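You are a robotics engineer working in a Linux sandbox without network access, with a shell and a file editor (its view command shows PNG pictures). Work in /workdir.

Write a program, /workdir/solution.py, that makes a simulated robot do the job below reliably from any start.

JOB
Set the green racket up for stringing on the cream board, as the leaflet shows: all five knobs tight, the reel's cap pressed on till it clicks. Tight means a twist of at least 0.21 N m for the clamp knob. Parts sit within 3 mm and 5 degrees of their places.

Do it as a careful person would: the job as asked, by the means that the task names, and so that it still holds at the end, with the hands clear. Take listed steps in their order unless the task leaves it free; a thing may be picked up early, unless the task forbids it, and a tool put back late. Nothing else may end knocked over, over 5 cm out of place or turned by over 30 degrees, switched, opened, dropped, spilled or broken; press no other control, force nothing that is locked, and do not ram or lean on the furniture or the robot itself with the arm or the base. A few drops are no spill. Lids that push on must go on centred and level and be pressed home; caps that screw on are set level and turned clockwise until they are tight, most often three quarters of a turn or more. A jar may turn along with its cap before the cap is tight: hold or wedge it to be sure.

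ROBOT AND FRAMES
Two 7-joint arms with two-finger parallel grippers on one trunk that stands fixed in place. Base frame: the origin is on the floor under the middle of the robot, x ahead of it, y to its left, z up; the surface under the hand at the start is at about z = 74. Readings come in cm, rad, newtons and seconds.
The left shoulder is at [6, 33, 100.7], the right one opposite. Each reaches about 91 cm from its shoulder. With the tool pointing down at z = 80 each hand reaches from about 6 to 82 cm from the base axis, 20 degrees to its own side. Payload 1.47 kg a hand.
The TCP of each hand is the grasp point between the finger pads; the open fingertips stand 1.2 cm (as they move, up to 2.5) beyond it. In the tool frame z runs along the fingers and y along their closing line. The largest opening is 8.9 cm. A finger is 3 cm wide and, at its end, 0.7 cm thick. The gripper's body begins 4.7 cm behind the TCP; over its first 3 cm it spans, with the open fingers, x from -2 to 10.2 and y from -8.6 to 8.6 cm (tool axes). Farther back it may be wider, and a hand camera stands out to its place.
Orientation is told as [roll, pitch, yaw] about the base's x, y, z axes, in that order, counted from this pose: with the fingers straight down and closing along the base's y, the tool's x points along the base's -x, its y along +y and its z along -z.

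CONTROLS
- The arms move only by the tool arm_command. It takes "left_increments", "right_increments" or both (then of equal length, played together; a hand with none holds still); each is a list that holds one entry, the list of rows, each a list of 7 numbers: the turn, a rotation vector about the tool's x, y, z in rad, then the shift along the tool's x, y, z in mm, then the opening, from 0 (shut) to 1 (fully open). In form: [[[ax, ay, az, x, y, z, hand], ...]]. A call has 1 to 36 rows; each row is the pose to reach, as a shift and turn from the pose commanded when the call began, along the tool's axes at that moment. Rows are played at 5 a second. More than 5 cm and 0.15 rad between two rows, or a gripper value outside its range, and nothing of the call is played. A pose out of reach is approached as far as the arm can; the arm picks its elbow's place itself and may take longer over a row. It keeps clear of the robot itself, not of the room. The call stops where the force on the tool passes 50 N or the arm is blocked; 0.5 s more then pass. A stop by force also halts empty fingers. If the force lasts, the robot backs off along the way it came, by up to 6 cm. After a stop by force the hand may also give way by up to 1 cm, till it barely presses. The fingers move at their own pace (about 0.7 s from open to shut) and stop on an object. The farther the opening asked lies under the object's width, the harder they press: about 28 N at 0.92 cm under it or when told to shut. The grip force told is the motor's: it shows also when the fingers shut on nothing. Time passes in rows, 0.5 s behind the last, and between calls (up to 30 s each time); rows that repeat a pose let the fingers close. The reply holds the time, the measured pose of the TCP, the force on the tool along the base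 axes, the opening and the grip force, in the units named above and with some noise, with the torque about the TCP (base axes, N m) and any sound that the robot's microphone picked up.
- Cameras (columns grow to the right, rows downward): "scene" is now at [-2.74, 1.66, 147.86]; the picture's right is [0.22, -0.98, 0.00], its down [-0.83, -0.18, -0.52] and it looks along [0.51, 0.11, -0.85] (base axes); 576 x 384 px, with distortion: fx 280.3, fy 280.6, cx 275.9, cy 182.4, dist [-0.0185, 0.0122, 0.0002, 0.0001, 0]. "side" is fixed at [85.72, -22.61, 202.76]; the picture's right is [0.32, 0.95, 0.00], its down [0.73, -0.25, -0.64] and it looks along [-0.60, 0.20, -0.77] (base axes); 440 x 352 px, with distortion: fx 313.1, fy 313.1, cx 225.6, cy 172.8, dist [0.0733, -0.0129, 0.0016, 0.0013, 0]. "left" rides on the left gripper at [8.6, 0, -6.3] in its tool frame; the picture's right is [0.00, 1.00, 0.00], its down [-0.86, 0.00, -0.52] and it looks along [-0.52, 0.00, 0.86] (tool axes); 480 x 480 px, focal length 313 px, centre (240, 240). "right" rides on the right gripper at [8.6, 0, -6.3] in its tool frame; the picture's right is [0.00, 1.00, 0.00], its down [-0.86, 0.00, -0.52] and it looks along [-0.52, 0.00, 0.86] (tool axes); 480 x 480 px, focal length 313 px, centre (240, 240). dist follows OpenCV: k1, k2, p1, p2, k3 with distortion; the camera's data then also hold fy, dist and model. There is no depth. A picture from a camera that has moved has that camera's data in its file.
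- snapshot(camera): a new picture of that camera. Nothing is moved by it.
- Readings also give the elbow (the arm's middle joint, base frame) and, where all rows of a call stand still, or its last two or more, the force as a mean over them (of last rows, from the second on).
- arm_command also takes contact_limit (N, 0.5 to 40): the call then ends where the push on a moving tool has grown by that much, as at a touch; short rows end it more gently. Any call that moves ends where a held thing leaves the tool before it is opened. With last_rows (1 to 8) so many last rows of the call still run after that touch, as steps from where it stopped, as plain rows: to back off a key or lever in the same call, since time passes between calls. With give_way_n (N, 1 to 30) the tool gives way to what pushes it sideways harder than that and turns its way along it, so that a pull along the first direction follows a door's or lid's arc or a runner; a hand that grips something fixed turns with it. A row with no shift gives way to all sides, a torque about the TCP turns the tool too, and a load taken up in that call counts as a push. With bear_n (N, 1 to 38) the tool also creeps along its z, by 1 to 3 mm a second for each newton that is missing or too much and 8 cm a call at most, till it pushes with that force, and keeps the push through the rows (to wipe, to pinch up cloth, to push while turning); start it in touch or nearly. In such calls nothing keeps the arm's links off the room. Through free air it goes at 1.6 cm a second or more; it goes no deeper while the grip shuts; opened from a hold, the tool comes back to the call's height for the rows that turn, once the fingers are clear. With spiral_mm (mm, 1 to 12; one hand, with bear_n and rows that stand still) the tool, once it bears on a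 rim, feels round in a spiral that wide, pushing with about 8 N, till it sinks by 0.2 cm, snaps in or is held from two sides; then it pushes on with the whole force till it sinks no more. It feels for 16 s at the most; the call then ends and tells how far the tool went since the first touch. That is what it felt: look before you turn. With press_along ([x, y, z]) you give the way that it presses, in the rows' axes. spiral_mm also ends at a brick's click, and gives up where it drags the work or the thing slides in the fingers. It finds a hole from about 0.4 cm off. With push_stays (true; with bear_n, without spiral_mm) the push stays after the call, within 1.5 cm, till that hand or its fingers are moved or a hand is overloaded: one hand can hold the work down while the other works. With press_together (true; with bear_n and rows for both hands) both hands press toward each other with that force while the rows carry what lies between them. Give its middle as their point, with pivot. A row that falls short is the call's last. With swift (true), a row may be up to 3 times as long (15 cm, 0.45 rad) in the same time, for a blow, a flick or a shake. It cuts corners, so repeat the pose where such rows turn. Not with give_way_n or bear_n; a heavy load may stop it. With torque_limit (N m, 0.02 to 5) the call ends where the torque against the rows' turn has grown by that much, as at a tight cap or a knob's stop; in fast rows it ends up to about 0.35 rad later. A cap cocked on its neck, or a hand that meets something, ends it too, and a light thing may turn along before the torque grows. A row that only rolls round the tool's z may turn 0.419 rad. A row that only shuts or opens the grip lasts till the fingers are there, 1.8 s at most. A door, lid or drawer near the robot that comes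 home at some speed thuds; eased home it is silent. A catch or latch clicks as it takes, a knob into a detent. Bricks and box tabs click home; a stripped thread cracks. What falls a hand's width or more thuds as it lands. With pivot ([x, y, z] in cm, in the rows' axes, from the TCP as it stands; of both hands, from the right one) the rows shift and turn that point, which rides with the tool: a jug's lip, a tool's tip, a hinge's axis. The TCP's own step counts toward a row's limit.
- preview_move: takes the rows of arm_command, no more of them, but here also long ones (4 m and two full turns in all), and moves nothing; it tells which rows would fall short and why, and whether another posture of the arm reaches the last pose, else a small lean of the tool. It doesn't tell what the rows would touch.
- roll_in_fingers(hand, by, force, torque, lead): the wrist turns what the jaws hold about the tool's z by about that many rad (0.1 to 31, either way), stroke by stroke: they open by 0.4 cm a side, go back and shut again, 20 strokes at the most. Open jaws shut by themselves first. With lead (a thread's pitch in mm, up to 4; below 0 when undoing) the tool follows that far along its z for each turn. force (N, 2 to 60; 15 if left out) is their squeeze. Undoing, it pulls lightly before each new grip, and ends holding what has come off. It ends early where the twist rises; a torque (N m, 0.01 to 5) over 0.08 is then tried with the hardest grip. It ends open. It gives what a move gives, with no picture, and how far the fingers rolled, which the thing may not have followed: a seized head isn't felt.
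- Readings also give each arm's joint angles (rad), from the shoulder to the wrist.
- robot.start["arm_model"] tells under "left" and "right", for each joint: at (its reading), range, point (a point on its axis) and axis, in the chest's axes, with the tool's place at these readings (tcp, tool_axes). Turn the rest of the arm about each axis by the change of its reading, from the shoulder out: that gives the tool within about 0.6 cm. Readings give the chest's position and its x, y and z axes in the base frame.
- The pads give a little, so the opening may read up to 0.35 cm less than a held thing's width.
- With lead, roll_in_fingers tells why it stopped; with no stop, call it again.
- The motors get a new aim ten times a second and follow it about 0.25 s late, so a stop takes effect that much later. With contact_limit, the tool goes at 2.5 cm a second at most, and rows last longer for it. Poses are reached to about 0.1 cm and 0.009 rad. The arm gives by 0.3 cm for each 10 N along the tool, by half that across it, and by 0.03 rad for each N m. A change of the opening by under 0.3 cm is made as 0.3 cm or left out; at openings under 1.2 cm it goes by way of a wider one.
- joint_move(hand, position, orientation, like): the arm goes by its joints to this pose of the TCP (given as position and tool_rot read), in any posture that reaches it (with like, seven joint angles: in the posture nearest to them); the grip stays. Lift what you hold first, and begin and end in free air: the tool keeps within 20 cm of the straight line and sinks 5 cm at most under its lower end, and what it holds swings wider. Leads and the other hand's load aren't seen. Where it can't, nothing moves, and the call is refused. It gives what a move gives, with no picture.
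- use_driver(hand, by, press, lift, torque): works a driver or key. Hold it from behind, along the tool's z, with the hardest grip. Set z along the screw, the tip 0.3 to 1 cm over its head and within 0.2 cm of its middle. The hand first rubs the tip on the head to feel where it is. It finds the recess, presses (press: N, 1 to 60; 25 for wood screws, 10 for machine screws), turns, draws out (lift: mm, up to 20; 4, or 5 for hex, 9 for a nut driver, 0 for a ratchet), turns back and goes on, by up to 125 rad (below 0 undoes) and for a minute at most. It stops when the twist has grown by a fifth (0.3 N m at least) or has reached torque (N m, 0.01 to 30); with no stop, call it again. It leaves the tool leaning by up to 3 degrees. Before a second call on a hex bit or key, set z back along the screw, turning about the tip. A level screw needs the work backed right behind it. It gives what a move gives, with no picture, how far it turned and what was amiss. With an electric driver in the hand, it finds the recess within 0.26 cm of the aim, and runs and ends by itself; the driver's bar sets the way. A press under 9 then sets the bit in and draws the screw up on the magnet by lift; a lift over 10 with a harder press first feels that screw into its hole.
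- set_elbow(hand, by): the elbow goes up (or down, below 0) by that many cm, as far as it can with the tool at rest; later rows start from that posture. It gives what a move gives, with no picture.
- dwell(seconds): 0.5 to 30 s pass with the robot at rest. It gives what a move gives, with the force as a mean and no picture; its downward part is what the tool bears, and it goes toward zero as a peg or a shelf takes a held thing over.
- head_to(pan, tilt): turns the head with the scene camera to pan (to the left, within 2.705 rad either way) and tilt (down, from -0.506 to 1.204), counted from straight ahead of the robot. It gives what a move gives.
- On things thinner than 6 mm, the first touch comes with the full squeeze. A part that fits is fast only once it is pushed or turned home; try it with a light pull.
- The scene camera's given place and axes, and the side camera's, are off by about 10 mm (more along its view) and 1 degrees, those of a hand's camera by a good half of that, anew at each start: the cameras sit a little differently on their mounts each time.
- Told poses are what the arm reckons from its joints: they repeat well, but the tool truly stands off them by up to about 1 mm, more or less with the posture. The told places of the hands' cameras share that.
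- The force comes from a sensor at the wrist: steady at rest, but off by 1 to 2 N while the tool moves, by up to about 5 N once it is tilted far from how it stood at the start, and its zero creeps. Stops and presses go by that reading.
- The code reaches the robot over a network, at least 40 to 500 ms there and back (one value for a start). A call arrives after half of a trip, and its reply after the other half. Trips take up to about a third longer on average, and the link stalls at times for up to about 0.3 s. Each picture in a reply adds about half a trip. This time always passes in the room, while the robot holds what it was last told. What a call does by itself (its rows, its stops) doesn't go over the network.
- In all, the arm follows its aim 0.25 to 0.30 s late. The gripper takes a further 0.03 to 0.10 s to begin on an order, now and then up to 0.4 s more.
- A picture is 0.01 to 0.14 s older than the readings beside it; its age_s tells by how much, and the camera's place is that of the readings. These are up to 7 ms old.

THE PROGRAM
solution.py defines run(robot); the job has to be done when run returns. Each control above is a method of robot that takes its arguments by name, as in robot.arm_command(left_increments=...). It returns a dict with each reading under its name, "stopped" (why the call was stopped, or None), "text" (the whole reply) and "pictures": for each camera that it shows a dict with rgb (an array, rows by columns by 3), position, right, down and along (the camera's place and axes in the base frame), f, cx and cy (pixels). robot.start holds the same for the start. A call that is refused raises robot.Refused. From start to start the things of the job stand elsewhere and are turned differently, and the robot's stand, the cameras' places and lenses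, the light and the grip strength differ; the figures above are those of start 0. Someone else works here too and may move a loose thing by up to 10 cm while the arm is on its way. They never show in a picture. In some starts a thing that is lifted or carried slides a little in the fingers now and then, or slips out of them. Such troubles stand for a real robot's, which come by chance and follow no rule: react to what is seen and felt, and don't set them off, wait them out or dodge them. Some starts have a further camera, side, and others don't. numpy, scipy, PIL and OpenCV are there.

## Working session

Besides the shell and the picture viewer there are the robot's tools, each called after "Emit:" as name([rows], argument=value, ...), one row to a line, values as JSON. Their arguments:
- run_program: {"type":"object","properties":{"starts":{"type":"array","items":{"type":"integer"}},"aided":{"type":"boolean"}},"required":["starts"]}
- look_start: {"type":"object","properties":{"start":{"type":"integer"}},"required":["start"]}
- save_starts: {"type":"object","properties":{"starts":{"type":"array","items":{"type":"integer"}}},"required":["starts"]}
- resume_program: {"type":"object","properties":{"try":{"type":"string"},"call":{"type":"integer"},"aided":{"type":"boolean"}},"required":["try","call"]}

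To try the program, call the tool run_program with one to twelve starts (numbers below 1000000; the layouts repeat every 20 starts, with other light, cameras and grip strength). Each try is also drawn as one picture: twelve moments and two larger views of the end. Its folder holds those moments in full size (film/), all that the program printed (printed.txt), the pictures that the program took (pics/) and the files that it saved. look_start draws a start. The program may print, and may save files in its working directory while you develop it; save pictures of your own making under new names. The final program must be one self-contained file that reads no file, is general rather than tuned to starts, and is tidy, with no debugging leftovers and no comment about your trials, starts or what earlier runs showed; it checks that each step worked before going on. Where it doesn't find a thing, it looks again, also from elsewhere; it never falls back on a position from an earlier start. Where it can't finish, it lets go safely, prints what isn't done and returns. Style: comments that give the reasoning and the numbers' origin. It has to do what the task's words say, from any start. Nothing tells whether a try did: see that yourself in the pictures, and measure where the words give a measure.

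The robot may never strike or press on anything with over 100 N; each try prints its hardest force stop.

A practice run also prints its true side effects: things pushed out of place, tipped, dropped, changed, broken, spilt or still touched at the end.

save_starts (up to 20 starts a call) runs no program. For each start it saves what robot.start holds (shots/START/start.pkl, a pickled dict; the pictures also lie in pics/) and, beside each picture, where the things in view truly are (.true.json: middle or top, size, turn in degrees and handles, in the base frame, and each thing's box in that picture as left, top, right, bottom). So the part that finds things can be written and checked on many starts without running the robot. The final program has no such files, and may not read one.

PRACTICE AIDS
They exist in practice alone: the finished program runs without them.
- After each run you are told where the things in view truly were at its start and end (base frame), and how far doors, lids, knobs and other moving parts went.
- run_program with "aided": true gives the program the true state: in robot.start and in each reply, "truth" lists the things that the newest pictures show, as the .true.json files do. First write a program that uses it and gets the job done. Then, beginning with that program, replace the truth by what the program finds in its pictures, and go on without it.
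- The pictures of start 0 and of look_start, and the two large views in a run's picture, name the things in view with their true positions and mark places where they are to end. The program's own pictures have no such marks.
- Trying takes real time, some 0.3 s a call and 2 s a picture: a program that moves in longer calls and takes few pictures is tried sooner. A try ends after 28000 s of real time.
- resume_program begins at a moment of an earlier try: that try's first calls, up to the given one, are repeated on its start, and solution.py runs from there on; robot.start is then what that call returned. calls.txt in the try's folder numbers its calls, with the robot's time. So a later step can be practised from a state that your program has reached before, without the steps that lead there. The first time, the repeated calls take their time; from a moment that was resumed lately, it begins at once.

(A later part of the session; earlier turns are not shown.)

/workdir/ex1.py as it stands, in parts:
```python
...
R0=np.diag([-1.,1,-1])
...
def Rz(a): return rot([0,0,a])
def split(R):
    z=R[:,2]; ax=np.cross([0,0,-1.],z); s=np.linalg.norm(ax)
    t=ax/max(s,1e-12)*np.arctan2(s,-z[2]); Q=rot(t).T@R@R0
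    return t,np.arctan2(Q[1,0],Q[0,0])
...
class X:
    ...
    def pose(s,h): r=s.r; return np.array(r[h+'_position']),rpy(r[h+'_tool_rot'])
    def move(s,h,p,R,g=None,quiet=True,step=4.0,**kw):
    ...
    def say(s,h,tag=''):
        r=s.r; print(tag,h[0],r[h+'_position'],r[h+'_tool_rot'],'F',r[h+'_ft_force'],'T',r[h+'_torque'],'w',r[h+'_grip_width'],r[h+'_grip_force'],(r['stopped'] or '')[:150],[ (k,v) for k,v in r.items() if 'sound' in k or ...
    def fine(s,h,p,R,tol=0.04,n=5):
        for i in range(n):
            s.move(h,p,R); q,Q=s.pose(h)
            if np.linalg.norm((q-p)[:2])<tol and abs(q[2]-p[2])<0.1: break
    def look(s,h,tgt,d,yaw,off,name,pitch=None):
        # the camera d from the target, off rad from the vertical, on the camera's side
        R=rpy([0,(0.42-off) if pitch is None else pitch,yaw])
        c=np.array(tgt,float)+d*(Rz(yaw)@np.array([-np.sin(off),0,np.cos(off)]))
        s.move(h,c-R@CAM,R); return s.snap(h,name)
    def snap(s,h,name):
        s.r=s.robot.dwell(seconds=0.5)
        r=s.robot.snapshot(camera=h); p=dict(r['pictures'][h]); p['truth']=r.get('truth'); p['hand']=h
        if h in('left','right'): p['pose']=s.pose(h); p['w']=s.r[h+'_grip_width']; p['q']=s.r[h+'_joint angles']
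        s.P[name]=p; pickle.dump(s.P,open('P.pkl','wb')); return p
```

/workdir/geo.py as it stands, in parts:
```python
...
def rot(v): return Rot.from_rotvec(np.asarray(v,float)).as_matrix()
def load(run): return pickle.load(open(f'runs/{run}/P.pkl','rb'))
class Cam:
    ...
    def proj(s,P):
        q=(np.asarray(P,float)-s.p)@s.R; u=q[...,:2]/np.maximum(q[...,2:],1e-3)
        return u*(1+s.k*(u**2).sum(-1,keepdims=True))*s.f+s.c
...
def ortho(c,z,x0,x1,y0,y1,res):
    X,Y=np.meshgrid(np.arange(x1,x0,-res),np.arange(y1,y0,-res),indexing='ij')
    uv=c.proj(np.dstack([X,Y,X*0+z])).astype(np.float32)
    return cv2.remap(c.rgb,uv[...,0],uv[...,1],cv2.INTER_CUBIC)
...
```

View /workdir/v/a.png

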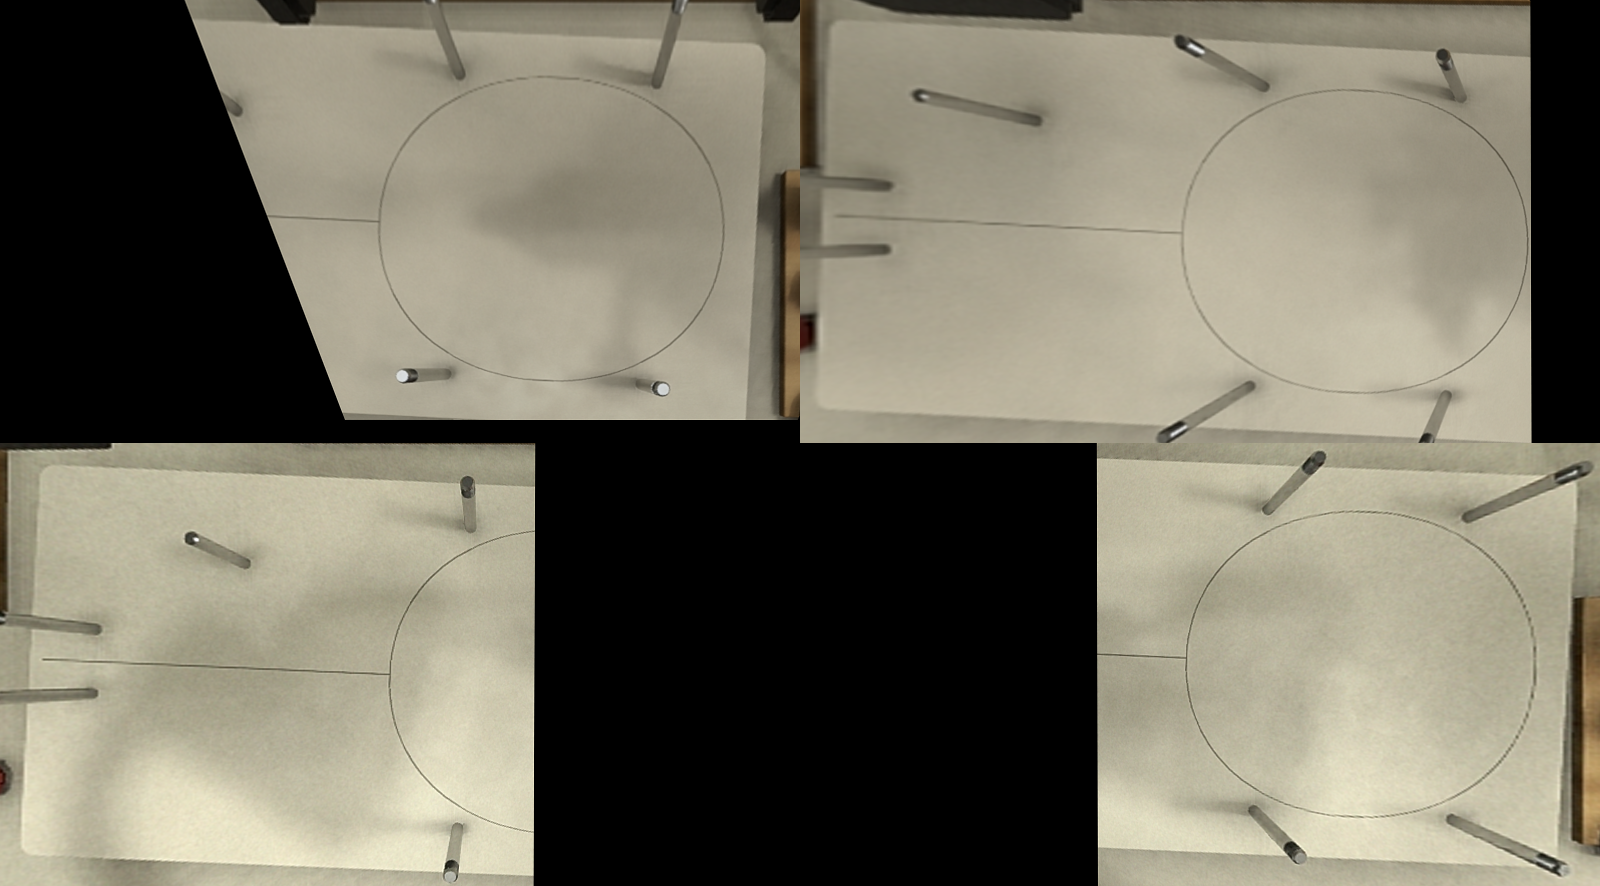

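```bash
cd /workdir; cat > g1.py <<'E'
from geo import *
P=load('005_start0')
names=[n for n in P if n[1] in 'bs']
def ridge(rgb):
    g=np.log(rgb.astype(np.float32).mean(2)+8)
    return cv2.GaussianBlur(g,(0,0),3)-cv2.GaussianBlur(g,(0,0),0.7)
RG={n:ridge(P[n]['rgb']) for n in names}
def okmask(rgb):
    g=cv2.medianBlur(rgb,7).mean(2); return cv2.erode((g>70).astype(np.uint8),np.ones((9,9),np.uint8))
OK={n:okmask(P[n]['rgb']) for n in names}
t=np.linspace(0,2*np.pi,240,endpoint=False)+0.005
def model(x,dt=0):
    a,b,n=x[4:7]; tt=t+dt
    r=(np.abs(np.cos(tt)/a)**n+np.abs(np.sin(tt)/b)**n)**(-1/n)
    Q=np.c_[r*np.cos(tt)*(1+x[7]*np.sin(tt)),r*np.sin(tt),0*t]
    L=np.c_[np.zeros(60),np.linspace(13,35,60)+dt,np.zeros(60)]
    return np.vstack([Q,L])@rot([0,0,x[3]]).T+x[:3]
x=np.r_[36.7,10.9,76,-0.052,10.6,12.1,2.2,0,np.zeros(16),np.zeros(3*len(names))]
def cam(x,n):
    c=Cam(P[n],x[8:16] if n[0]=='r' else x[16:24]); i=names.index(n); c.p=c.p+x[24+3*i:27+3*i]; return c
for it,rad in enumerate([25,20,12,6,3,2,2]):
    obs=[]
    for n in names:
        c=cam(x,n); u=c.proj(model(x)); T=c.proj(model(x,1e-3))-u; N=np.c_[T[:,1],-T[:,0]]; N/=np.linalg.norm(N,axis=1)[:,None]
        ok=(u>5).all(1)&(u<474).all(1)&((model(x)-c.p)@c.R[:,2]>3); s=np.arange(-rad,rad+.1,.25)
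        S=u[:,None]+N[:,None]*s[:,None]
        pr=np.mean([map_coordinates(RG[n],[S[...,1]+k*N[:,:1],S[...,0]-k*N[:,1:]],order=1) for k in(-2,-1,0,1,2)],0)*map_coordinates(OK[n],[S[...,1],S[...,0]],order=0)
        j=pr.argmax(1); ok&=(pr.max(1)>0.03)&(j>0)&(j<len(s)-1)
        w=np.maximum(pr-0.5*pr.max(1)[:,None],0)*(abs(s-s[j][:,None])<1.6); d=(w*s).sum(1)/(w.sum(1)+1e-9)
        obs.append((n,ok,N[ok],(u+N*d[:,None])[ok]))
    def res(x,split=False):
        M=model(x); r=[((cam(x,n).proj(M[ok])-e)*N).sum(1) for n,ok,N,e in obs]
        if split: return r
        return np.concatenate(r+[x[24:]/0.05*0.6,x[8:24]/np.tile([.02,.02,.02,.6,.6,.6,.01,.01],2)*0.3])
    x=least_squares(res,x,loss='cauchy',f_scale=max(0.5,rad/6),x_scale='jac',max_nfev=20).x
np.set_printoptions(precision=4,suppress=True,linewidth=150)
print(x[:8]);print(x[8:16]);print(x[16:24])
for i,(o,r) in enumerate(zip(obs,res(x,True))): print(o[0],len(r),np.round(np.median(abs(r)),2) if len(r) else 0,np.round(x[24+3*i:27+3*i]*10,2))
pickle.dump((x,names),open('cal0.pkl','wb'))
E
time python3 g1.py
```

```text
[36.7204 10.8883 76.1339 -0.051  10.505  11.9602  2.1239  0.0002]
[ 0.0071  0.0062  0.0048 -0.7809  0.0111  0.0019  0.0003 -0.0011]
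[ 0.0062 -0.0126  0.0025 -0.2218  0.1762  0.3909 -0.0015  0.0006]
rb0 257 0.05 [ 0.02  0.05 -0.06]
rb1 214 0.06 [ 0.21  0.01 -0.09]
rb2 259 0.06 [0.15 0.2  0.18]
rb3 293 0.07 [ 0.38 -0.    0.03]
rb4 253 0.05 [0.31 0.07 0.05]
rb5 239 0.06 [ 0.31  0.11 -0.32]
rs0 68 0.08 [ 0.04 -0.33  0.07]
rs1 76 0.04 [ 0.33 -0.13  0.15]
rs2 80 0.08 [0.04 0.31 0.24]
rs3 81 0.06 [-0.05 -0.   -0.14]
lb0 267 0.07 [-0.76 -0.49 -0.03]
lb1 163 0.07 [-0.57  0.21  0.02]
lb2 275 0.06 [-0.98  0.06  0.03]
lb3 253 0.08 [-1.6  -0.26 -0.12]
lb4 225 0.07 [-0.6   0.1   0.07]
lb5 118 0.04 [-0.16 -0.37 -0.08]
ls0 41 0.06 [-0.16  0.01 -0.11]
ls1 26 0.04 [ 0.08 -0.   -0.01]
ls2 0 0 [-0. -0.  0.]
ls3 52 0.07 [-0.16  0.01  0.08]
real	0m7.961s
user	0m12.069s
sys	0m0.152s
```

```bash
cd /workdir; cat > g2.py <<'E'
from geo import *
exec(open('g1.py').read().split("x=np.r_[36.7")[0].split("from geo import *")[1])
np.set_printoptions(precision=4,suppress=True,linewidth=150)
x0,allnames=pickle.load(open('cal0.pkl','rb'))
out={}
for h in 'rl':
    names=[n for n in allnames if n[0]==h and n!='ls2']
    x=np.r_[x0[:8],(x0[8:14] if h=='r' else x0[16:22]),np.zeros(3*len(names))]
    def cam(x,n):
        c=Cam(P[n],np.r_[x[8:14],0,0]); i=names.index(n); c.p=c.p+x[14+3*i:17+3*i]; return c
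    for it,rad in enumerate([4,3,2,2]):
        obs=[]
        for n in names:
            c=cam(x,n); u=c.proj(model(x)); T=c.proj(model(x,1e-3))-u; N=np.c_[T[:,1],-T[:,0]]; N/=np.linalg.norm(N,axis=1)[:,None]
            ok=(u>5).all(1)&(u<474).all(1)&((model(x)-c.p)@c.R[:,2]>3); s=np.arange(-rad,rad+.1,.25)
            S=u[:,None]+N[:,None]*s[:,None]
            pr=np.mean([map_coordinates(RG[n],[S[...,1]+k*N[:,:1],S[...,0]-k*N[:,1:]],order=1) for k in(-2,-1,0,1,2)],0)*map_coordinates(OK[n],[S[...,1],S[...,0]],order=0)
            j=pr.argmax(1); ok&=(pr.max(1)>0.03)&(j>0)&(j<len(s)-1)
            w=np.maximum(pr-0.5*pr.max(1)[:,None],0)*(abs(s-s[j][:,None])<1.6); d=(w*s).sum(1)/(w.sum(1)+1e-9)
            obs.append((n,ok,N[ok],(u+N*d[:,None])[ok]))
        def res(x,split=False):
            M=model(x); r=[((cam(x,n).proj(M[ok])-e)*N).sum(1) for n,ok,N,e in obs]
            if split: return r
            return np.concatenate(r+[x[14:]/0.03*0.3,x[8:14]/np.array([.02,.02,.02,.6,.6,.6])*0.1])
        x=least_squares(res,x,loss='soft_l1',f_scale=0.3,x_scale='jac',max_nfev=20).x
    print(x[:8],x[8:14]); print(np.round(x[14:].reshape(-1,3).T*10,2))
    out[h]=(x[:4],np.r_[x[8:14],0,0],{n:x[14+3*i:17+3*i] for i,n in enumerate(names)})
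pickle.dump(out,open('cal1.pkl','wb'))
E
python3 g2.py; cat > crop.py <<'E'
from geo import *
def crops(items,half=2.8,size=380,cols=5,fn='v/a.png',draw=None,gain=1.0):
    ims=[]
    for k,(c,P) in enumerate(items):
        u=c.proj(P); r=half*c.f/((np.array(P)-c.p)@c.R[:,2]); s=size/2/r
        M=np.array([[-s,0,size/2+s*u[0]],[0,-s,size/2+s*u[1]]])
        im=cv2.warpAffine(c.rgb,M,(size,size),flags=cv2.INTER_CUBIC)[...,::-1].copy()
        im=np.clip(im*gain,0,255).astype(np.uint8)
        if draw:
            for q in draw(k,c):
                p=M[:,:2]@c.proj(q)+M[:,2]; cv2.circle(im,(int(round(p[0])),int(round(p[1]))),1,(255,255,0),-1)
        ims.append(im)
    while len(ims)%cols: ims.append(ims[0]*0)
    cv2.imwrite(fn,np.vstack([np.hstack(ims[i:i+cols]) for i in range(0,len(ims),cols)]))
P=load('005_start0'); CAL=pickle.load(open('cal1.pkl','rb'))
def C(n):
    c=Cam(P[n],CAL[n[0]][1]); c.p=c.p+CAL[n[0]][2].get(n,0); return c
E
python3 -c "
from crop import *
crops([(C('rs0'),[47.5,3.2,81]),(C('rs1'),[47.5,3.2,81]),(C('ls0'),[39,43.5,80.5]),(C('ls1'),[39,43.5,80.5]),(C('ls2'),[45.3,33,80]),
(C('rp2'),[38.3,-20.7,77.5]),(C('rp2'),[32.5,-14.9,75.8]),(C('rp5'),[40.4,-32.7,75.6]),(C('lp6'),[29.7,53.5,75]),(C('lp3'),[46,67.5,76]),
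(C('lp6'),[29.7,63.2,75.5]),(C('lp3'),[56.3,55.9,77]),(C('lp3'),[52.5,63,75.4]),(C('lp4'),[46,67.5,76]),(C('rp0'),[26.7,-14.9,75.3])],half=3.2,gain=1.3)
"
```

```text
[36.6956 10.8811 76.1421 -0.0493 10.4932 11.9458  2.1237  0.0001] [ 0.0071  0.0073  0.0035 -0.8038  0.0065  0.024 ]
[[-0.2  -0.01 -0.11  0.1  -0.01  0.12 -0.12  0.19 -0.    0.03]
 [-0.01 -0.04  0.16 -0.07 -0.03  0.07  0.   -0.    0.05 -0.11]
 [-0.09 -0.09  0.15  0.   -0.03 -0.29  0.05  0.07  0.22 -0.02]]
[36.8298 10.902  76.1318 -0.0491 10.5004 11.9562  2.1245  0.0002] [ 0.0059 -0.0115  0.0008 -0.2797  0.1805  0.3764]
[[ 0.11 -0.15  0.17 -0.23 -0.02  0.07 -0.01  0.07 -0.04]
 [ 0.01  0.12 -0.16  0.06  0.04 -0.07  0.   -0.    0.  ]
 [-0.02  0.02  0.03 -0.09  0.13 -0.07 -0.01 -0.01  0.02]]
```

View /workdir/v/a.png

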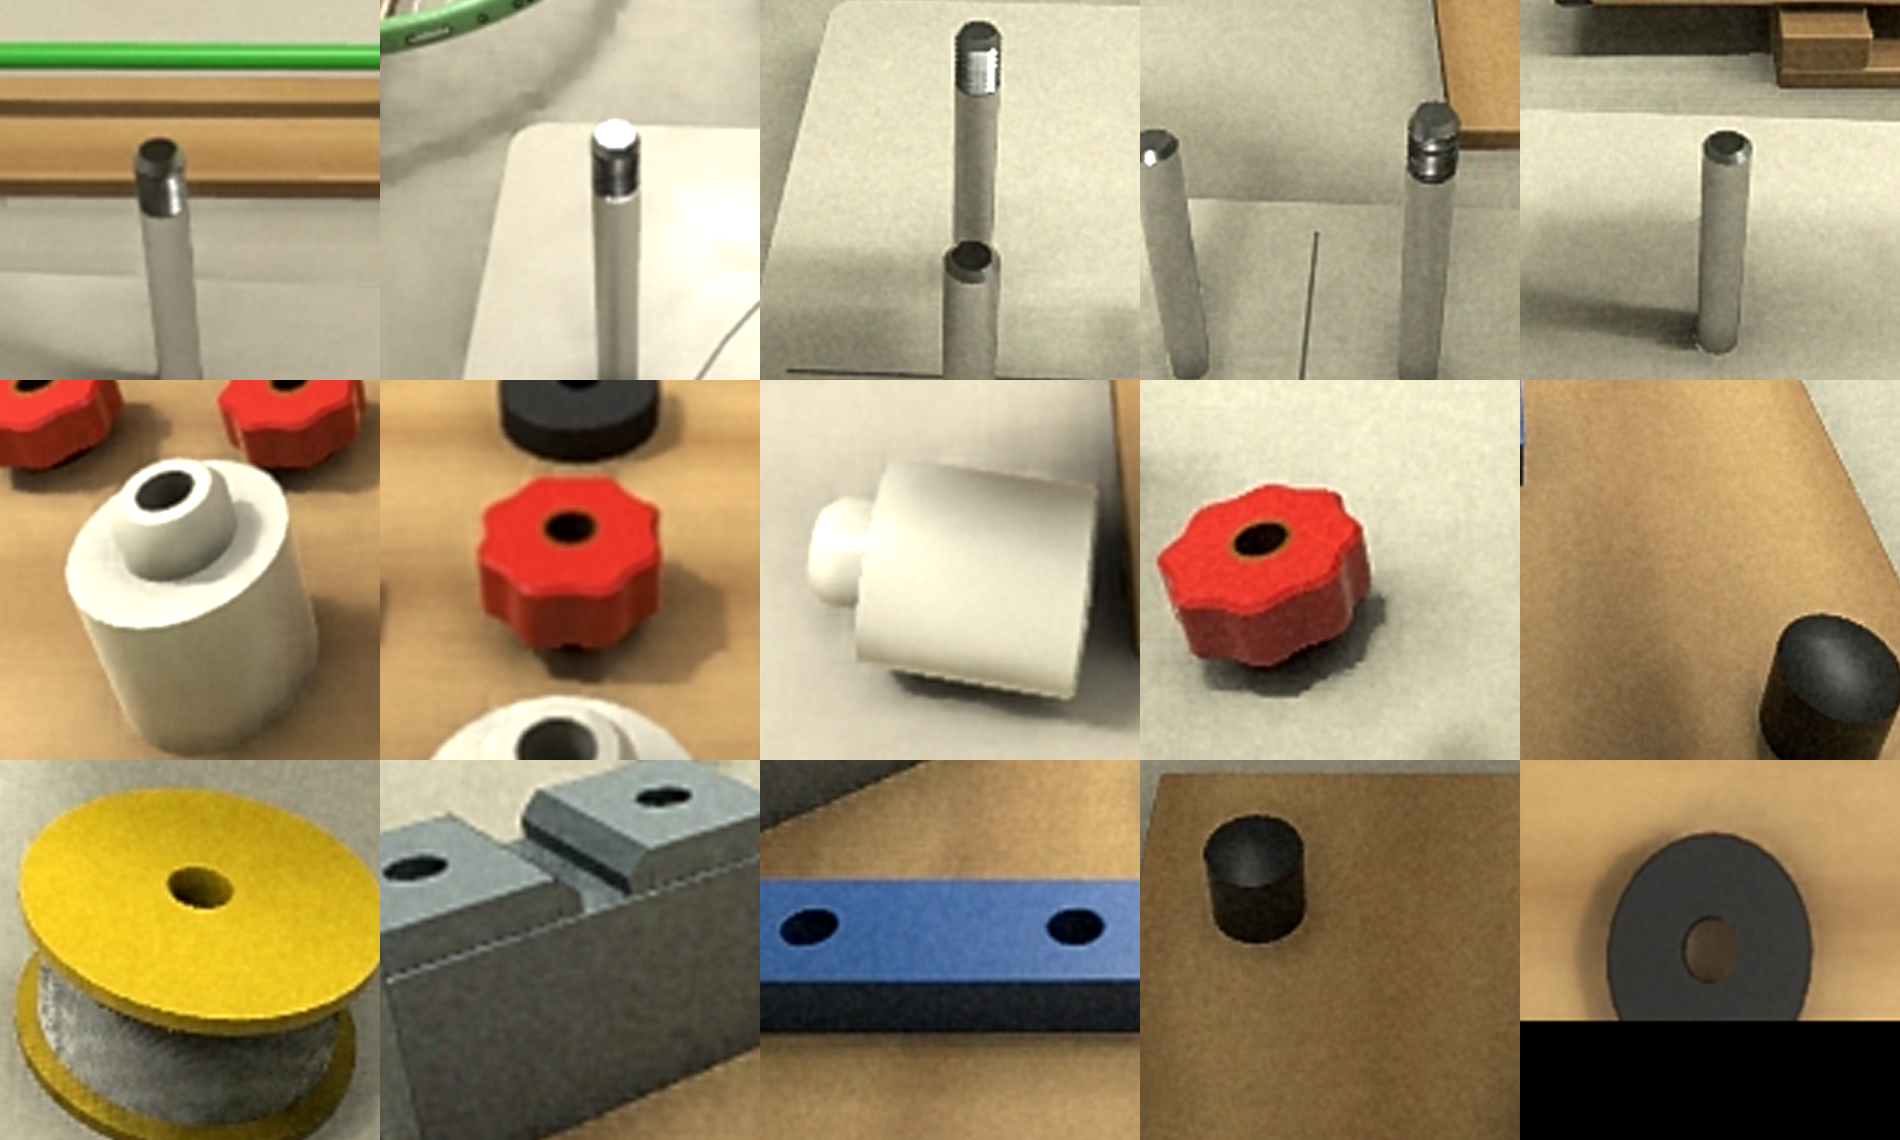

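```bash
cd /workdir; cat > g3.py <<'E'
from crop import *
np.set_printoptions(precision=3,suppress=True,linewidth=170)
# generic: features are circles (centre, r; arc rule) and cylinder silhouettes, dims free
def edges(c,u,N,rad):
    L=np.sqrt(c.rgb.astype(np.float32)+4); s=np.arange(-rad-1,rad+1.01,.25); S=u[:,None]+N[:,None]*s[:,None]
    pr=np.mean([cv2.remap(L,(S[...,0]-k*N[:,1:]).astype(np.float32),(S[...,1]+k*N[:,:1]).astype(np.float32),cv2.INTER_LINEAR) for k in(-1,0,1)],0)
    g=np.linalg.norm(pr[:,8:]-pr[:,:-8],axis=2); s=s[4:-4]
    j=(g*np.exp(-0.5*(s/rad)**2)).argmax(1); w=np.maximum(g-0.7*g[np.arange(len(j)),j][:,None],0)*(abs(s-s[j][:,None])<1.3)
    return (w*s).sum(1)/(w.sum(1)+1e-9),g[np.arange(len(j)),j]
def circ(c,o,r,z,arc,n=24):
    a0=np.arctan2(c.p[1]-o[1],c.p[0]-o[0]); lo,hi={'all':(-3.1,3.1),'near':(-1.2,1.2),'far':(1.9,4.38)}[arc]
    a=a0+np.linspace(lo,hi,n); return np.c_[o[0]+r*np.cos(a),o[1]+r*np.sin(a),a*0+z],np.c_[-np.sin(a),np.cos(a),0*a]
def sil(c,o,r,z0,z1,n=14):
    a0=np.arctan2(c.p[1]-o[1],c.p[0]-o[0]); b=np.arccos(r/np.hypot(c.p[1]-o[1],c.p[0]-o[0])); a=np.repeat([a0-b,a0+b],n)
    return np.c_[o[0]+r*np.cos(a),o[1]+r*np.sin(a),np.tile(np.linspace(z0,z1,n),2)],np.tile([0,0,1.],(2*n,1))
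def seg(a,b,n=12):
    a=np.array(a,float);b=np.array(b,float); return a+(b-a)*np.linspace(.08,.92,n)[:,None],np.tile(b-a,(n,1))
def fit(names,model,x,rads=(8,5,3,2,1.5,1.5),prior=1.0):
    x=np.array(x,float); x0=x.copy(); cs=[C(n) if isinstance(n,str) else n for n in names]
    def M(c,x): m=model(c,x); return np.vstack([a for a,b in m]),np.vstack([b for a,b in m])
    for rad in rads:
        obs=[]
        for c in cs:
            Q,T=M(c,x); u=c.proj(Q); t=c.proj(Q+1e-3*T)-u; N=np.c_[t[:,1],-t[:,0]]; N/=np.linalg.norm(N,axis=1)[:,None]
            d,g=edges(c,u,N,rad); ok=(u>4).all(1)&(u<475).all(1)&(g>0.35)
            obs.append((c,ok,N[ok],(u+N*d[:,None])[ok]))
        f=lambda x:np.concatenate([((c.proj(M(c,x)[0][ok])-e)*N).sum(1) for c,ok,N,e in obs]+[(x-x0)*prior])
        x=least_squares(f,x,loss='cauchy',f_scale=max(.4,rad/4),max_nfev=12).x
    print('   n',len(f(x)),'med',np.round(np.median(abs(f(x))),2),end='  ')
    return x,[(c,M(c,x)[0]) for c in cs]
def toboard(h,p): b=CAL[h][0]; return (np.array(p)[:2]-b[:2])@rot([0,0,b[3]])[:2,:2]
def frboard(h,p): b=CAL[h][0]; return b[:2]+rot([0,0,b[3]])[:2,:2]@p
show=[]
if __name__=='__main__':
  def stud(c,x): return [sil(c,x,x[2],76.5,x[3]-0.3,30),circ(c,x,x[4],x[3],'all',16)]
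  for nm,h,vs,b,top in [('A','r',['rs0','rs1','rb0','rb1','rb3','rb4','rb5'],(10.85,-6.9),82.6),('B','r',['rs2','rs3','rb1','rb2','rb4'],(-10.85,-6.9),82.6),
    ('C','r',['rb0','rb1','rb3','rb4','rb5'],(10.85,6.9),82.6),('D','r',['rb1','rb2','rb3','rb4'],(-10.85,6.9),82.6),
    ('C','l',['lb0','lb1','lb3','lb4'],(10.85,6.9),82.6),('D','l',['lb2','lb1','lb3','lb4'],(-10.85,6.9),82.6),
    ('E','l',['ls0','ls1','lb1','lb4','lb5','ls3'],(2.25,32.6),82.6),('F','l',['ls0','ls1','lb1','lb4','lb5','ls3'],(-2.25,32.6),81.7),('G','l',['ls2','ls3','lb1','lb4','lb5'],(7.2,22.4),81.2)]:
    x,m=fit(vs,stud,[*frboard(h,b),.4,top,.28]); print(nm,h,toboard(h,x),x[2:]); show.append((*m[0],[*x[:2],80]))
  def post(c,x): return [sil(c,x,x[2],75.2,x[3]-.2),circ(c,x,x[2],x[3],'near'),circ(c,x,x[2],x[4],'near'),circ(c,x,x[5],x[6],'all'),sil(c,x,x[7],x[3]+.1,x[3]+.6,6),circ(c,x,x[7],x[3],'near')]
  for p in ((38.3,-20.7),(39.3,-14.8)):
    x,m=fit(['rp0','rp1','rp2'],post,[*p,1.7,78.4,74.8,.46,79.4,.9]); print('post',x); show.append((*m[2],[*x[:2],77.2]))
  def disc(c,x): return [circ(c,x,x[2],x[3],'all',40),circ(c,x,x[2],x[4],'near'),circ(c,x,x[5],x[3],'all')]
  x,m=fit(['rp0','rp1','rp2','rp3'],disc,[26.7,-14.9,1.7,75.8,74.8,.5]); print('pad',x); show.append((*m[1],[*x[:2],75.3]))
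  x,m=fit(['lp0','lp1','lp2','lp3'],disc,[47.5,57.2,1.4,75.7,74.8,.45]); print('ring',x); show.append((*m[1],[*x[:2],75.3]))
  def reel(c,x): return disc(c,x)+[circ(c,x,x[2],x[6],'near'),circ(c,x,x[2],x[7],'near')]
  x,m=fit(['lp5','lp6','lp2'],reel,[29.8,63.2,2.9,77,76.7,.45,74,74.3],(4,3,2,1.5)); print('reel',x); show.append((*m[1],[*x[:2],75.5]))
  def knob(c,x):
    a=np.linspace(0,6.28,64);r=lambda a:x[2]+x[3]*np.cos(8*(a-x[7])); p=lambda a,z:np.c_[x[0]+r(a)*np.cos(a),x[1]+r(a)*np.sin(a),a*0+z]
    b=np.arctan2(c.p[1]-x[1],c.p[0]-x[0])+np.linspace(-1,1,24)
    return [(p(a,x[4]),(p(a+1e-3,0)-p(a,0))*1e3),(p(b,x[5]),(p(b+1e-3,0)-p(b,0))*1e3),circ(c,x,x[6],x[4],'all')]
  x,m=fit(['rp0','rp1','rp2','rp3'],knob,[32.5,-14.9,1.52,.08,76.7,75.4,.4,0]); print('knob',x); show.append((*m[2],[*x[:2],75.7]))
  def cap(c,x): return [circ(c,x,x[2],x[3],'all'),circ(c,x,x[2],x[4],'near'),sil(c,x,x[2],75,76.4,8)]
  p=tri([C('lp3'),C('lp4')],[(479-(1546-1345)/.56,479-(1296-1076)/.56),(479-(1729-1614)/.56,479-(1223-1076)/.56)]); print(p)
  x,m=fit(['lp1','lp2','lp3','lp4'],cap,[*p[:2],.9,76.7,74.8]); print('cap',x); show.append((*m[2],[*x[:2],75.7]))
  def box(c,x):
    Rr=rot([0,0,x[2]]); w=lambda a,b,z:np.array([x[0],x[1],0])+Rr@[a,b,z]
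    co=[(x[3],x[4]),(-x[3],x[4]),(-x[3],-x[4]),(x[3],-x[4])]
    return [seg(w(*co[i],x[5]),w(*co[i-1],x[5]),20) for i in range(4)]+[circ(c,w(x[6],0,0),x[7],x[5],'all'),circ(c,w(-x[8],0,0),x[9],x[5],'all')]
  x,m=fit(['lp0','lp1','lp2','lp3'],box,[52.6,63,0,3.6,1.3,76,2.25,.5,2.25,.5]); print('bar',x); show.append((*m[1],[*x[:2],75.7]))
  x,m=fit(['lp0','lp1','lp2','lp3'],box,[56.4,55.9,np.radians(43),3.6,1.7,79.2,2.25,.5,2.25,.5]); print('saddle',x); show.append((*m[1],[*x[:2],78]))
  show=show[8:]+[show[0]]
  crops([(c,p) for c,q,p in show],half=3.6,size=300,cols=6,draw=lambda k,c:show[k][1])
E
python3 g3.py
```

```text
   n 534 med 0.21  A r [10.382 -6.824] [ 0.382 82.893 -0.009]
   n 385 med 0.15  B r [-10.405  -6.793] [ 0.384 82.611  0.32 ]
   n 384 med 0.24  C r [10.394  6.809] [ 0.388 82.446  0.379]
   n 309 med 0.1  D r [-10.395   6.832] [ 0.383 82.566  0.292]
   n 308 med 0.2  C l [10.396  6.824] [ 0.386 83.093  0.105]
   n 309 med 0.12  D l [-10.403   6.839] [ 0.388 82.572  0.288]
   n 461 med 0.16  E l [ 2.218 32.258] [ 0.392 82.837  0.001]
   n 458 med 0.23  F l [-2.178 32.256] [ 0.397 81.783  0.386]
   n 385 med 0.14  G l [ 7.206 22.248] [ 0.395 81.169  0.385]
   n 414 med 0.22  post [ 38.295 -20.692   1.704  78.332  74.949   0.411  79.402   0.89 ]
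   n 411 med 0.21  post [ 39.293 -14.799   1.701  78.337  74.945   0.418  79.403   0.893]
   n 333 med 0.26  pad [ 26.699 -14.933   1.684  75.751  74.919   0.427]
   n 358 med 0.26  ring [47.496 57.229  1.39  75.637 74.833  0.43 ]
   n 416 med 0.16  reel [29.84  63.18   2.884 76.933 76.922  0.505 73.954 73.954]
   n 456 med 0.33  knob [ 32.504 -14.912   1.501  -0.077  76.609  75.504   0.385   0.001]
[44.536 69.742 75.374]
   n 261 med 0.1  cap [44.581 69.542  0.888 76.328 74.753]
   n 522 med 0.2  bar [52.587 63.023 -0.     3.585  1.302 75.935  2.206  0.46   2.193  0.458]
   n 517 med 0.25  saddle [56.384 55.925  0.747  3.587  1.693 79.162  2.205  0.462  2.193  0.462]
```

View /workdir/v/a.png

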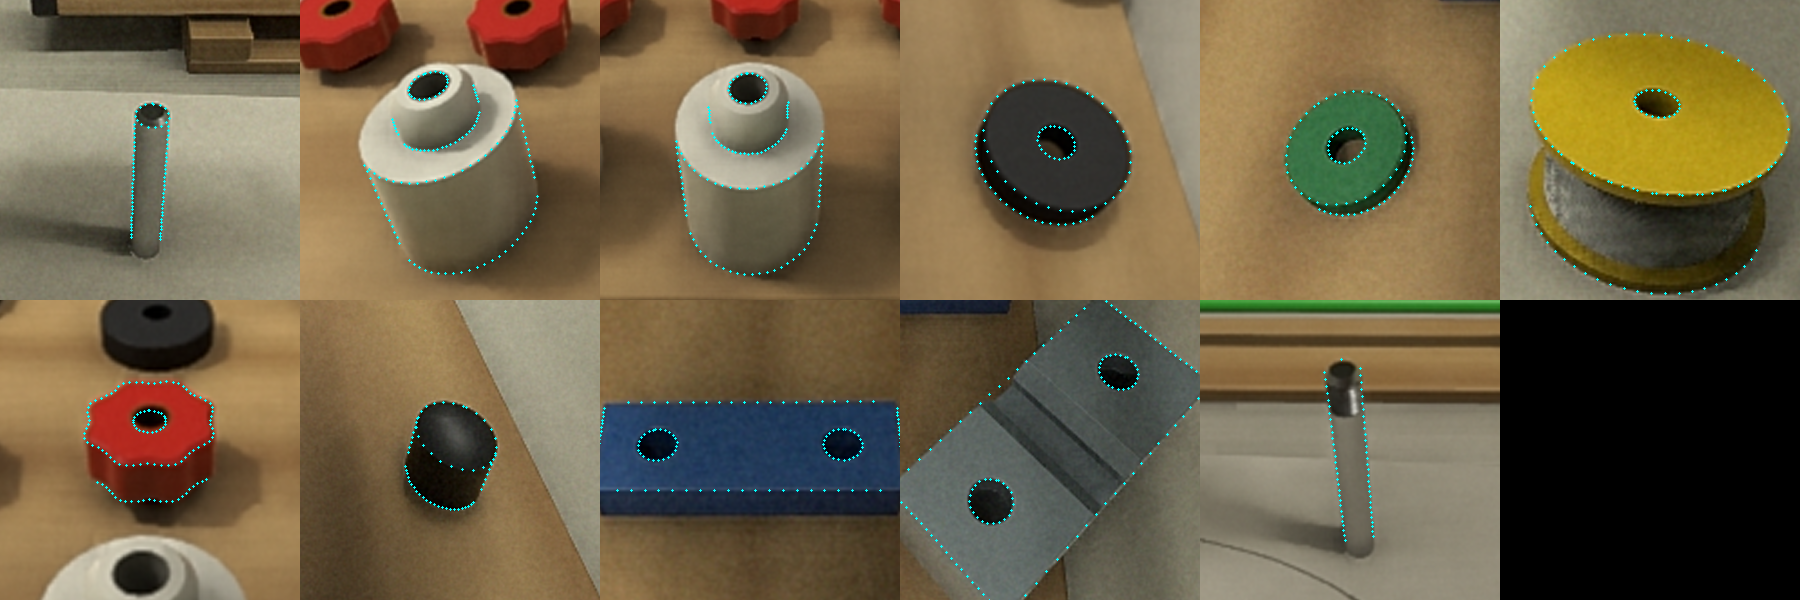

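```bash
cd /workdir; cat > g4.py <<'E'
from g3 import *
def se(t,a,b,n):
    r=(np.abs(np.cos(t)/a)**n+np.abs(np.sin(t)/b)**n)**(-1/n); return np.c_[r*np.cos(t),r*np.sin(t),0*t]
def head(c,x):
    t=np.linspace(0,2*np.pi,120,endpoint=False)+.01; t=t[abs(t-np.pi/2)>.25]
    Q=se(t,*x[4:7]); T=se(t+1e-4,*x[4:7])-Q; T/=np.linalg.norm(T,axis=1)[:,None]; Nn=np.c_[T[:,1],-T[:,0],0*t]
    Rr=rot([x[9],x[10],x[3]]); e=(c.p-x[:3])@Rr; m=np.cross(T,Q-e); m/=np.linalg.norm(m,axis=1)[:,None]
    a,b=(m*Nn).sum(1),m[:,2]; k=np.hypot(a*x[7],b*x[8]); off=(Nn*(a*x[7]**2)[:,None]+np.outer(b*x[8]**2,[0,0,1]))/k[:,None]
    y=np.linspace(15,30,12); S=np.c_[0*y,y,0*y]; ms=np.cross([0,1,0],S-e); ms/=np.linalg.norm(ms,axis=1)[:,None]
    return [((Q+s*off)@Rr.T+x[:3],T@Rr.T) for s in(-1,1)]+[((S+s*x[11]*ms)@Rr.T+x[:3],np.tile(Rr[:,1],(12,1))) for s in(-1,1)]
class G:
    def __init__(s,n):
        c=C(n); s.__dict__.update(c.__dict__); r=c.rgb.astype(np.float32); f=(r[...,1]-r[...,0])/(r[...,1]+r[...,0]+10); s.rgb=np.repeat((np.clip(f/0.12,0,1)*14)[...,None]**2,3,2); s.proj=c.proj; s.raw=c
x,m=fit([G(n) for n in ['rr0','rr1','rr2','rr3','rs0']],head,[56.5,-17.5,77.1,0,10.3,11.8,2.12,.35,.55,0,0,.35],(10,6,4,3,2,2))
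print(x)
b=CAL['r'][0]
for a_,b_,n_ in ((10.5,11.955,2.124),x[4:7]):
    print(np.linalg.norm(se(np.linspace(0,1.57,2000),a_,b_,n_)[:,:2]-[10.4,6.82],axis=1).min())
ims=[ortho(C('rr0'),77.1,44,69,-32,2,0.04)]
im=ortho(C('lr0'),77.1,44,69,6,40,0.04); ims.insert(0,im)
im=np.hstack(ims)[...,::-1].copy()
for y in range(6,41,2): cv2.putText(im,str(y),(int((40-y)/.04),420),0,.4,(0,0,255)); cv2.line(im,(int((40-y)/.04),390),(int((40-y)/.04),410),(0,0,255))
for y in range(-32,2,2): cv2.putText(im,str(y),(850+int((2-y)/.04),620),0,.4,(0,0,255)); cv2.line(im,(850+int((2-y)/.04),595),(850+int((2-y)/.04),610),(0,0,255))
for q in m[0][1]: 
    u=C('rr0').on(C('rr0').proj(q),77.1); cv2.circle(im,(int(850+(2-u[1])/.04),int((69-u[0])/.04)),1,(255,0,255),-1)
cv2.imwrite('v/a.png',im)
E
python3 g4.py
```

```text
   n 991 med 0.21  [ 56.305 -17.715  77.18   -0.008  10.489  11.936   2.125   0.349   0.462  -0.001  -0.001   0.367]
1.36667341827273
1.3791928652303787
```

View /workdir/v/a.png

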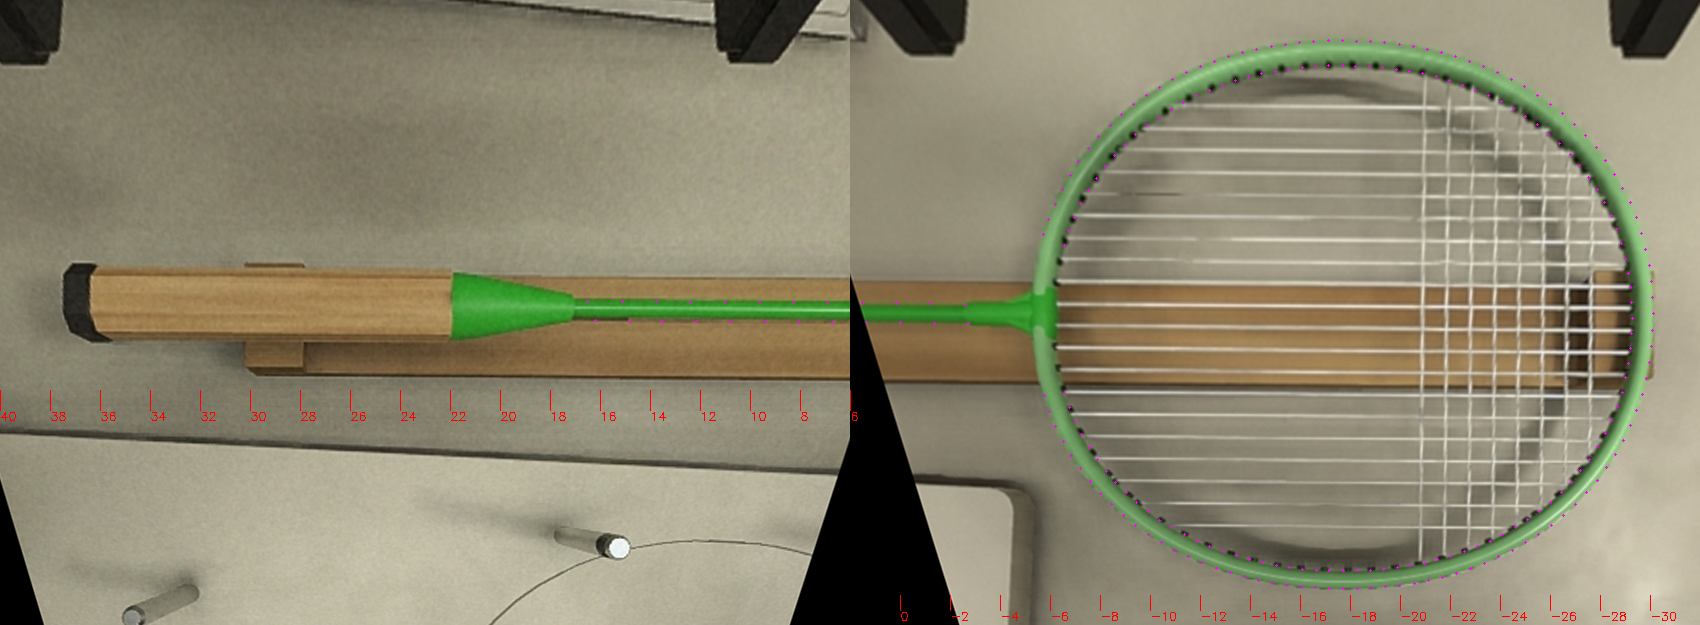

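```bash
cd /workdir; cat > ex2.py <<'E'
H=np.pi/2
def ext(w): return 2.53-5.5+np.sqrt(5.5**2-(w/2-0.9)**2)
BP={'right':(36.6956,10.8811,-0.0493),'left':(36.8298,10.902,-0.0491)}
def stud(h,b): q=BP[h]; return np.array(q[:2])+Rz(q[2])[:2,:2]@b
def D(yaw): return Rz(yaw)@R0
def hold(x,h,g,n=4,**kw):
    x.g[h]=g; x.r=x.robot.arm_command(**{h+'_increments':[[[0,0,0,0,0,0,g]]*n]},**kw); return x.r
def extra(x,tag=''):
    print('   ',tag,x.r['clock'],{k:v for k,v in x.r.items() if not any(s in k for s in('position','tool_rot','ft_force','_torque','grip_','joint','elbow','chest','head pan','text','truth','pictures','clock','stopped','mean force'))})
def pick(x,h,xy,ztip,w,yaw,R=None,up=9):
    R=D(yaw) if R is None else R
    p=np.array([*xy,ztip])-R[:,2]*ext(w)
    x.move(h,[*x.pose(h)[0][:2],max(x.pose(h)[0][2],90)],x.pose(h)[1])
    x.move(h,[*(p-R[:,2]*6)[:2],90],R,g=min(1,(w+1.6)/8.9)); x.move(h,p-R[:,2]*5,R); x.fine(h,p-R[:,2]*1.0,R)
    x.move(h,p,R,step=.5,contact_limit=6); x.fine(h,p,R)
    hold(x,h,max(0,(w-1.0)/8.9),1); hold(x,h,x.g[h],3); x.say(h,'grip'); q,Q=x.pose(h)
    x.move(h,[*q[:2],90],R); x.r=x.robot.dwell(seconds=.5); x.say(h,'lift')
    return Q.T@(np.array([*xy,ztip])-q)
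def hover(x,h,xy,z,R,off):
    p=np.array([*xy,z])-R@off
    x.move(h,[*p[:2],90],R); x.move(h,p+[0,0,.5],R); x.fine(h,p,R); return p
def release(x,h,w):
    hold(x,h,min(1,(w+1.2)/8.9),1); hold(x,h,x.g[h],2); x.say(h,'rel'); q,Q=x.pose(h); x.move(h,[*q[:2],90],Q)
E
cat ex1.py ex2.py > solution.py; cat >> solution.py <<'E'
def run(robot):
    x=X(robot); h='right'
    x.move('left',[35,55,105],R0)
    for k,(xy,b,e) in enumerate([((38.3,-9.1),(10.4,6.82),0),((39.29,-14.8),(-10.4,6.82),0.11),((38.3,-20.69),(10.4,-6.82),0.25)]):
        off=pick(x,h,xy,75.6,3.4,-H)+[0,0,.8]; R=D(-H)
        x.snap(h,f'p{k}')
        p=hover(x,h,stud(h,b)+[e,0],83.0,R,off); x.say(h,f'hover {p.round(2)}')
        x.snap(h,f'h{k}')
        x.move(h,p-[0,0,1.6],R,step=.15,contact_limit=5); x.say(h,'down1')
        if x.r['stopped']:
            hold(x,h,x.g[h],5,bear_n=8,spiral_mm=4); x.say(h,'spiral'); extra(x)
        else:
            q,Q=x.pose(h); x.move(h,[*q[:2],p[2]-7.2],Q,step=.4,contact_limit=8); x.say(h,'down2')
        x.snap(h,f'd{k}')
        release(x,h,3.4)
    # lying post
    ax=np.array([np.cos(np.radians(171+90)),np.sin(np.radians(171+90)),0])
    x.look(h,[40.4,-32.7,75.7],17,-H,.5,'ly')
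E
```

```text
(no output)
```

Emit:
run_program(starts=[0], aided=true)

```text
start 0: the program ran to its end; ended at 119 s after 95 calls; force stops 0; side effects: none; picture: runs/006_start0/film.png
truly, at the start (base frame, cm): stringing board middle [37.3, 22.1, 78.3], turned -93.0 degrees; part-strung racket middle [56.5, 3.4, 77.1], turned -90.0 degrees; frame post middle [38.3, -9.1, 77.1], turned -90.0 degrees; clamp pad middle [23.8, -8.8, 75.3], turned -117.0 degrees; frame post middle [39.3, -14.8, 77.1], turned 134.0 degrees; clamp pad middle [26.7, -14.9, 75.3], turned -90.0 degrees; frame post middle [38.3, -20.7, 77.1], turned -90.0 degrees; clamp pad middle [24.3, -21.6, 75.3], turned 81.0 degrees; frame post middle [40.4, -32.7, 75.6], turned 171.0 degrees; clamp pad middle [33.4, -36.9, 74.5], turned -144.0 degrees; shaft saddle middle [56.3, 55.9, 77.0], turned -47.0 degrees; shaft bar middle [52.5, 63.0, 75.4], turned -90.0 degrees; string reel middle [29.7, 63.2, 75.5], turned 18.0 degrees; brake ring middle [47.4, 57.2, 75.2], turned -101.0 degrees; clamp knob middle [32.5, -9.1, 75.7], turned 90.0 degrees; clamp knob middle [32.5, -14.9, 75.7], turned 90.0 degrees
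truly, at the end (base frame, cm): stringing board middle [37.3, 22.1, 78.3], turned -93.0 degrees; part-strung racket middle [56.5, 3.4, 77.1], turned -90.0 degrees; frame post middle [47.5, 17.2, 78.4], turned -90.0 degrees; clamp pad middle [23.8, -8.8, 75.3], turned -117.0 degrees; frame post middle [26.7, 18.3, 78.4], turned 137.0 degrees; clamp pad middle [26.7, -14.9, 75.3], turned -90.0 degrees; frame post middle [46.8, 3.6, 78.4], turned -90.0 degrees; clamp pad middle [24.3, -21.6, 75.3], turned 81.0 degrees; frame post middle [40.4, -32.7, 75.6], turned 171.0 degrees; clamp pad middle [33.4, -36.9, 74.5], turned -144.0 degrees; shaft saddle middle [56.3, 55.9, 77.0], turned -47.0 degrees; shaft bar middle [52.5, 63.0, 75.4], turned -90.0 degrees; string reel middle [29.7, 63.2, 75.5], turned 18.0 degrees; brake ring middle [47.4, 57.2, 75.2], turned -101.0 degrees; clamp knob middle [32.5, -9.1, 75.7], turned 90.0 degrees; clamp knob middle [32.5, -14.9, 75.7], turned 90.0 degrees
9  
lift r [38.36, -9.12, 89.94] [0.001, 0.0, -1.57] F [0.1, 0.1, -0.1] T [-0.02, 0.02, 0.0] w 3.4 24.8  
hover [47.41 17.15 86.28] r [47.41, 17.23, 86.37] [0.007, 0.003, -1.56] F [0.1, 0.0, -0.1] T [0.0, 0.01, 0.0] w 3.4 25.6  
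down1 r [47.46, 17.16, 84.61] [-0.002, -0.007, -1.571] F [-0.3, -0.1, 0.0] T [0.02, -0.03, -0.01] w 3.4 25.1  
down2 r [47.48, 17.18, 80.42] [-0.002, -0.007, -1.571] F [-0.1, 0.0, -0.2] T [-0.01, -0.02, 0.0] w 3.4 24.6 stopped in row 14 (right hand): the force on the tool changed by as much as was asked; the commanded pose now lies on the row's line, as far along as  
rel r [47.5, 17.11, 80.5] [0.0, -0.005, -1.571] F [-0.1, 0.1, 0.4] T [-0.01, -0.01, 0.0] w 4.59 0.1  
grip r [39.28, -14.77, 78.1] [0.004, 0.007, -1.569] F [0.2, -0.4, 0.6] T [0.06, 0.03, 0.0] w 3.4 25.3  
lift r [39.32, -14.7, 89.98] [0.002, 0.0, -1.569] F [-0.1, 0.4, 0.2] T [-0.06, -0.02, 0.0] w 3.4 24.8  
hover [26.75 18.25 86.3 ] r [26.78, 18.25, 86.32] [0.002, 0.0, -1.578] F [0.0, 0.1, 0.1] T [-0.02, -0.01, -0.01] w 3.4 24.9  
down1 r [26.75, 18.3, 84.72] [0.002, 0.0, -1.569] F [-0.3, 0.2, 0.2] T [0.0, -0.02, 0.0] w 3.4 25.4  
down2 r [26.7, 18.31, 80.47] [0.004, 0.003, -1.569] F [0.0, -0.1, 0.2] T [0.0, 0.0, 0.0] w 3.4 25.6 stopped in row 14 (right hand): the force on the tool changed by as much as was asked; the commanded pose now lies on the row's line, as far along as  
rel r [26.81, 18.27, 80.51] [0.004, 0.003, -1.569] F [0.1, -0.1, 0.6] T [0.01, 0.02, -0.01] w 4.59 0.0  
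grip r [38.3, -20.72, 78.08] [0.001, 0.005, -1.564] F [0.1, 0.0, 0.8] T [0.01, 0.03, -0.01] w 3.4 25.2  
lift r [38.21, -20.72, 90.0] [0.002, -0.002, -1.573] F [-0.2, 0.1, 0.2] T [-0.01, -0.03, -0.01] w 3.4 24.8  
hover [47.    3.54 86.28] r [46.97, 3.6, 86.28] [-0.007, 0.0, -1.571] F [0.0, -0.3, 0.2] T [0.03, 0.01, -0.01] w 3.4 24.8  
down1 r [46.97, 3.57, 85.8] [-0.007, 0.0, -1.572] F [-0.5, -0.5, 0.4] T [0.05, 0.0, 0.0] w 3.4 24.9 stopped in row 7 (right hand): the force on the tool changed by as much as was asked; the commanded pose now lies on the row's line, as far along as t 
spiral r [46.77, 3.55, 80.46] [-0.002, 0.01, -1.569] F [0.0, -0.2, 0.1] T [0.03, 0.01, 0.0] w 3.4 25.3 stopped in row 5 (right hand): it sank and bears again, or is held from two sides; the commanded pose is now the measured one 
     110.3 {'the right tool went since the first touch': [-0.17, -0.05, -5.35]}
rel r [46.78, 3.57, 80.51] [-0.002, 0.012, -1.569] F [-0.1, -0.2, 0.4] T [0.03, 0.0, -0.01] w 4.59 0.0
```

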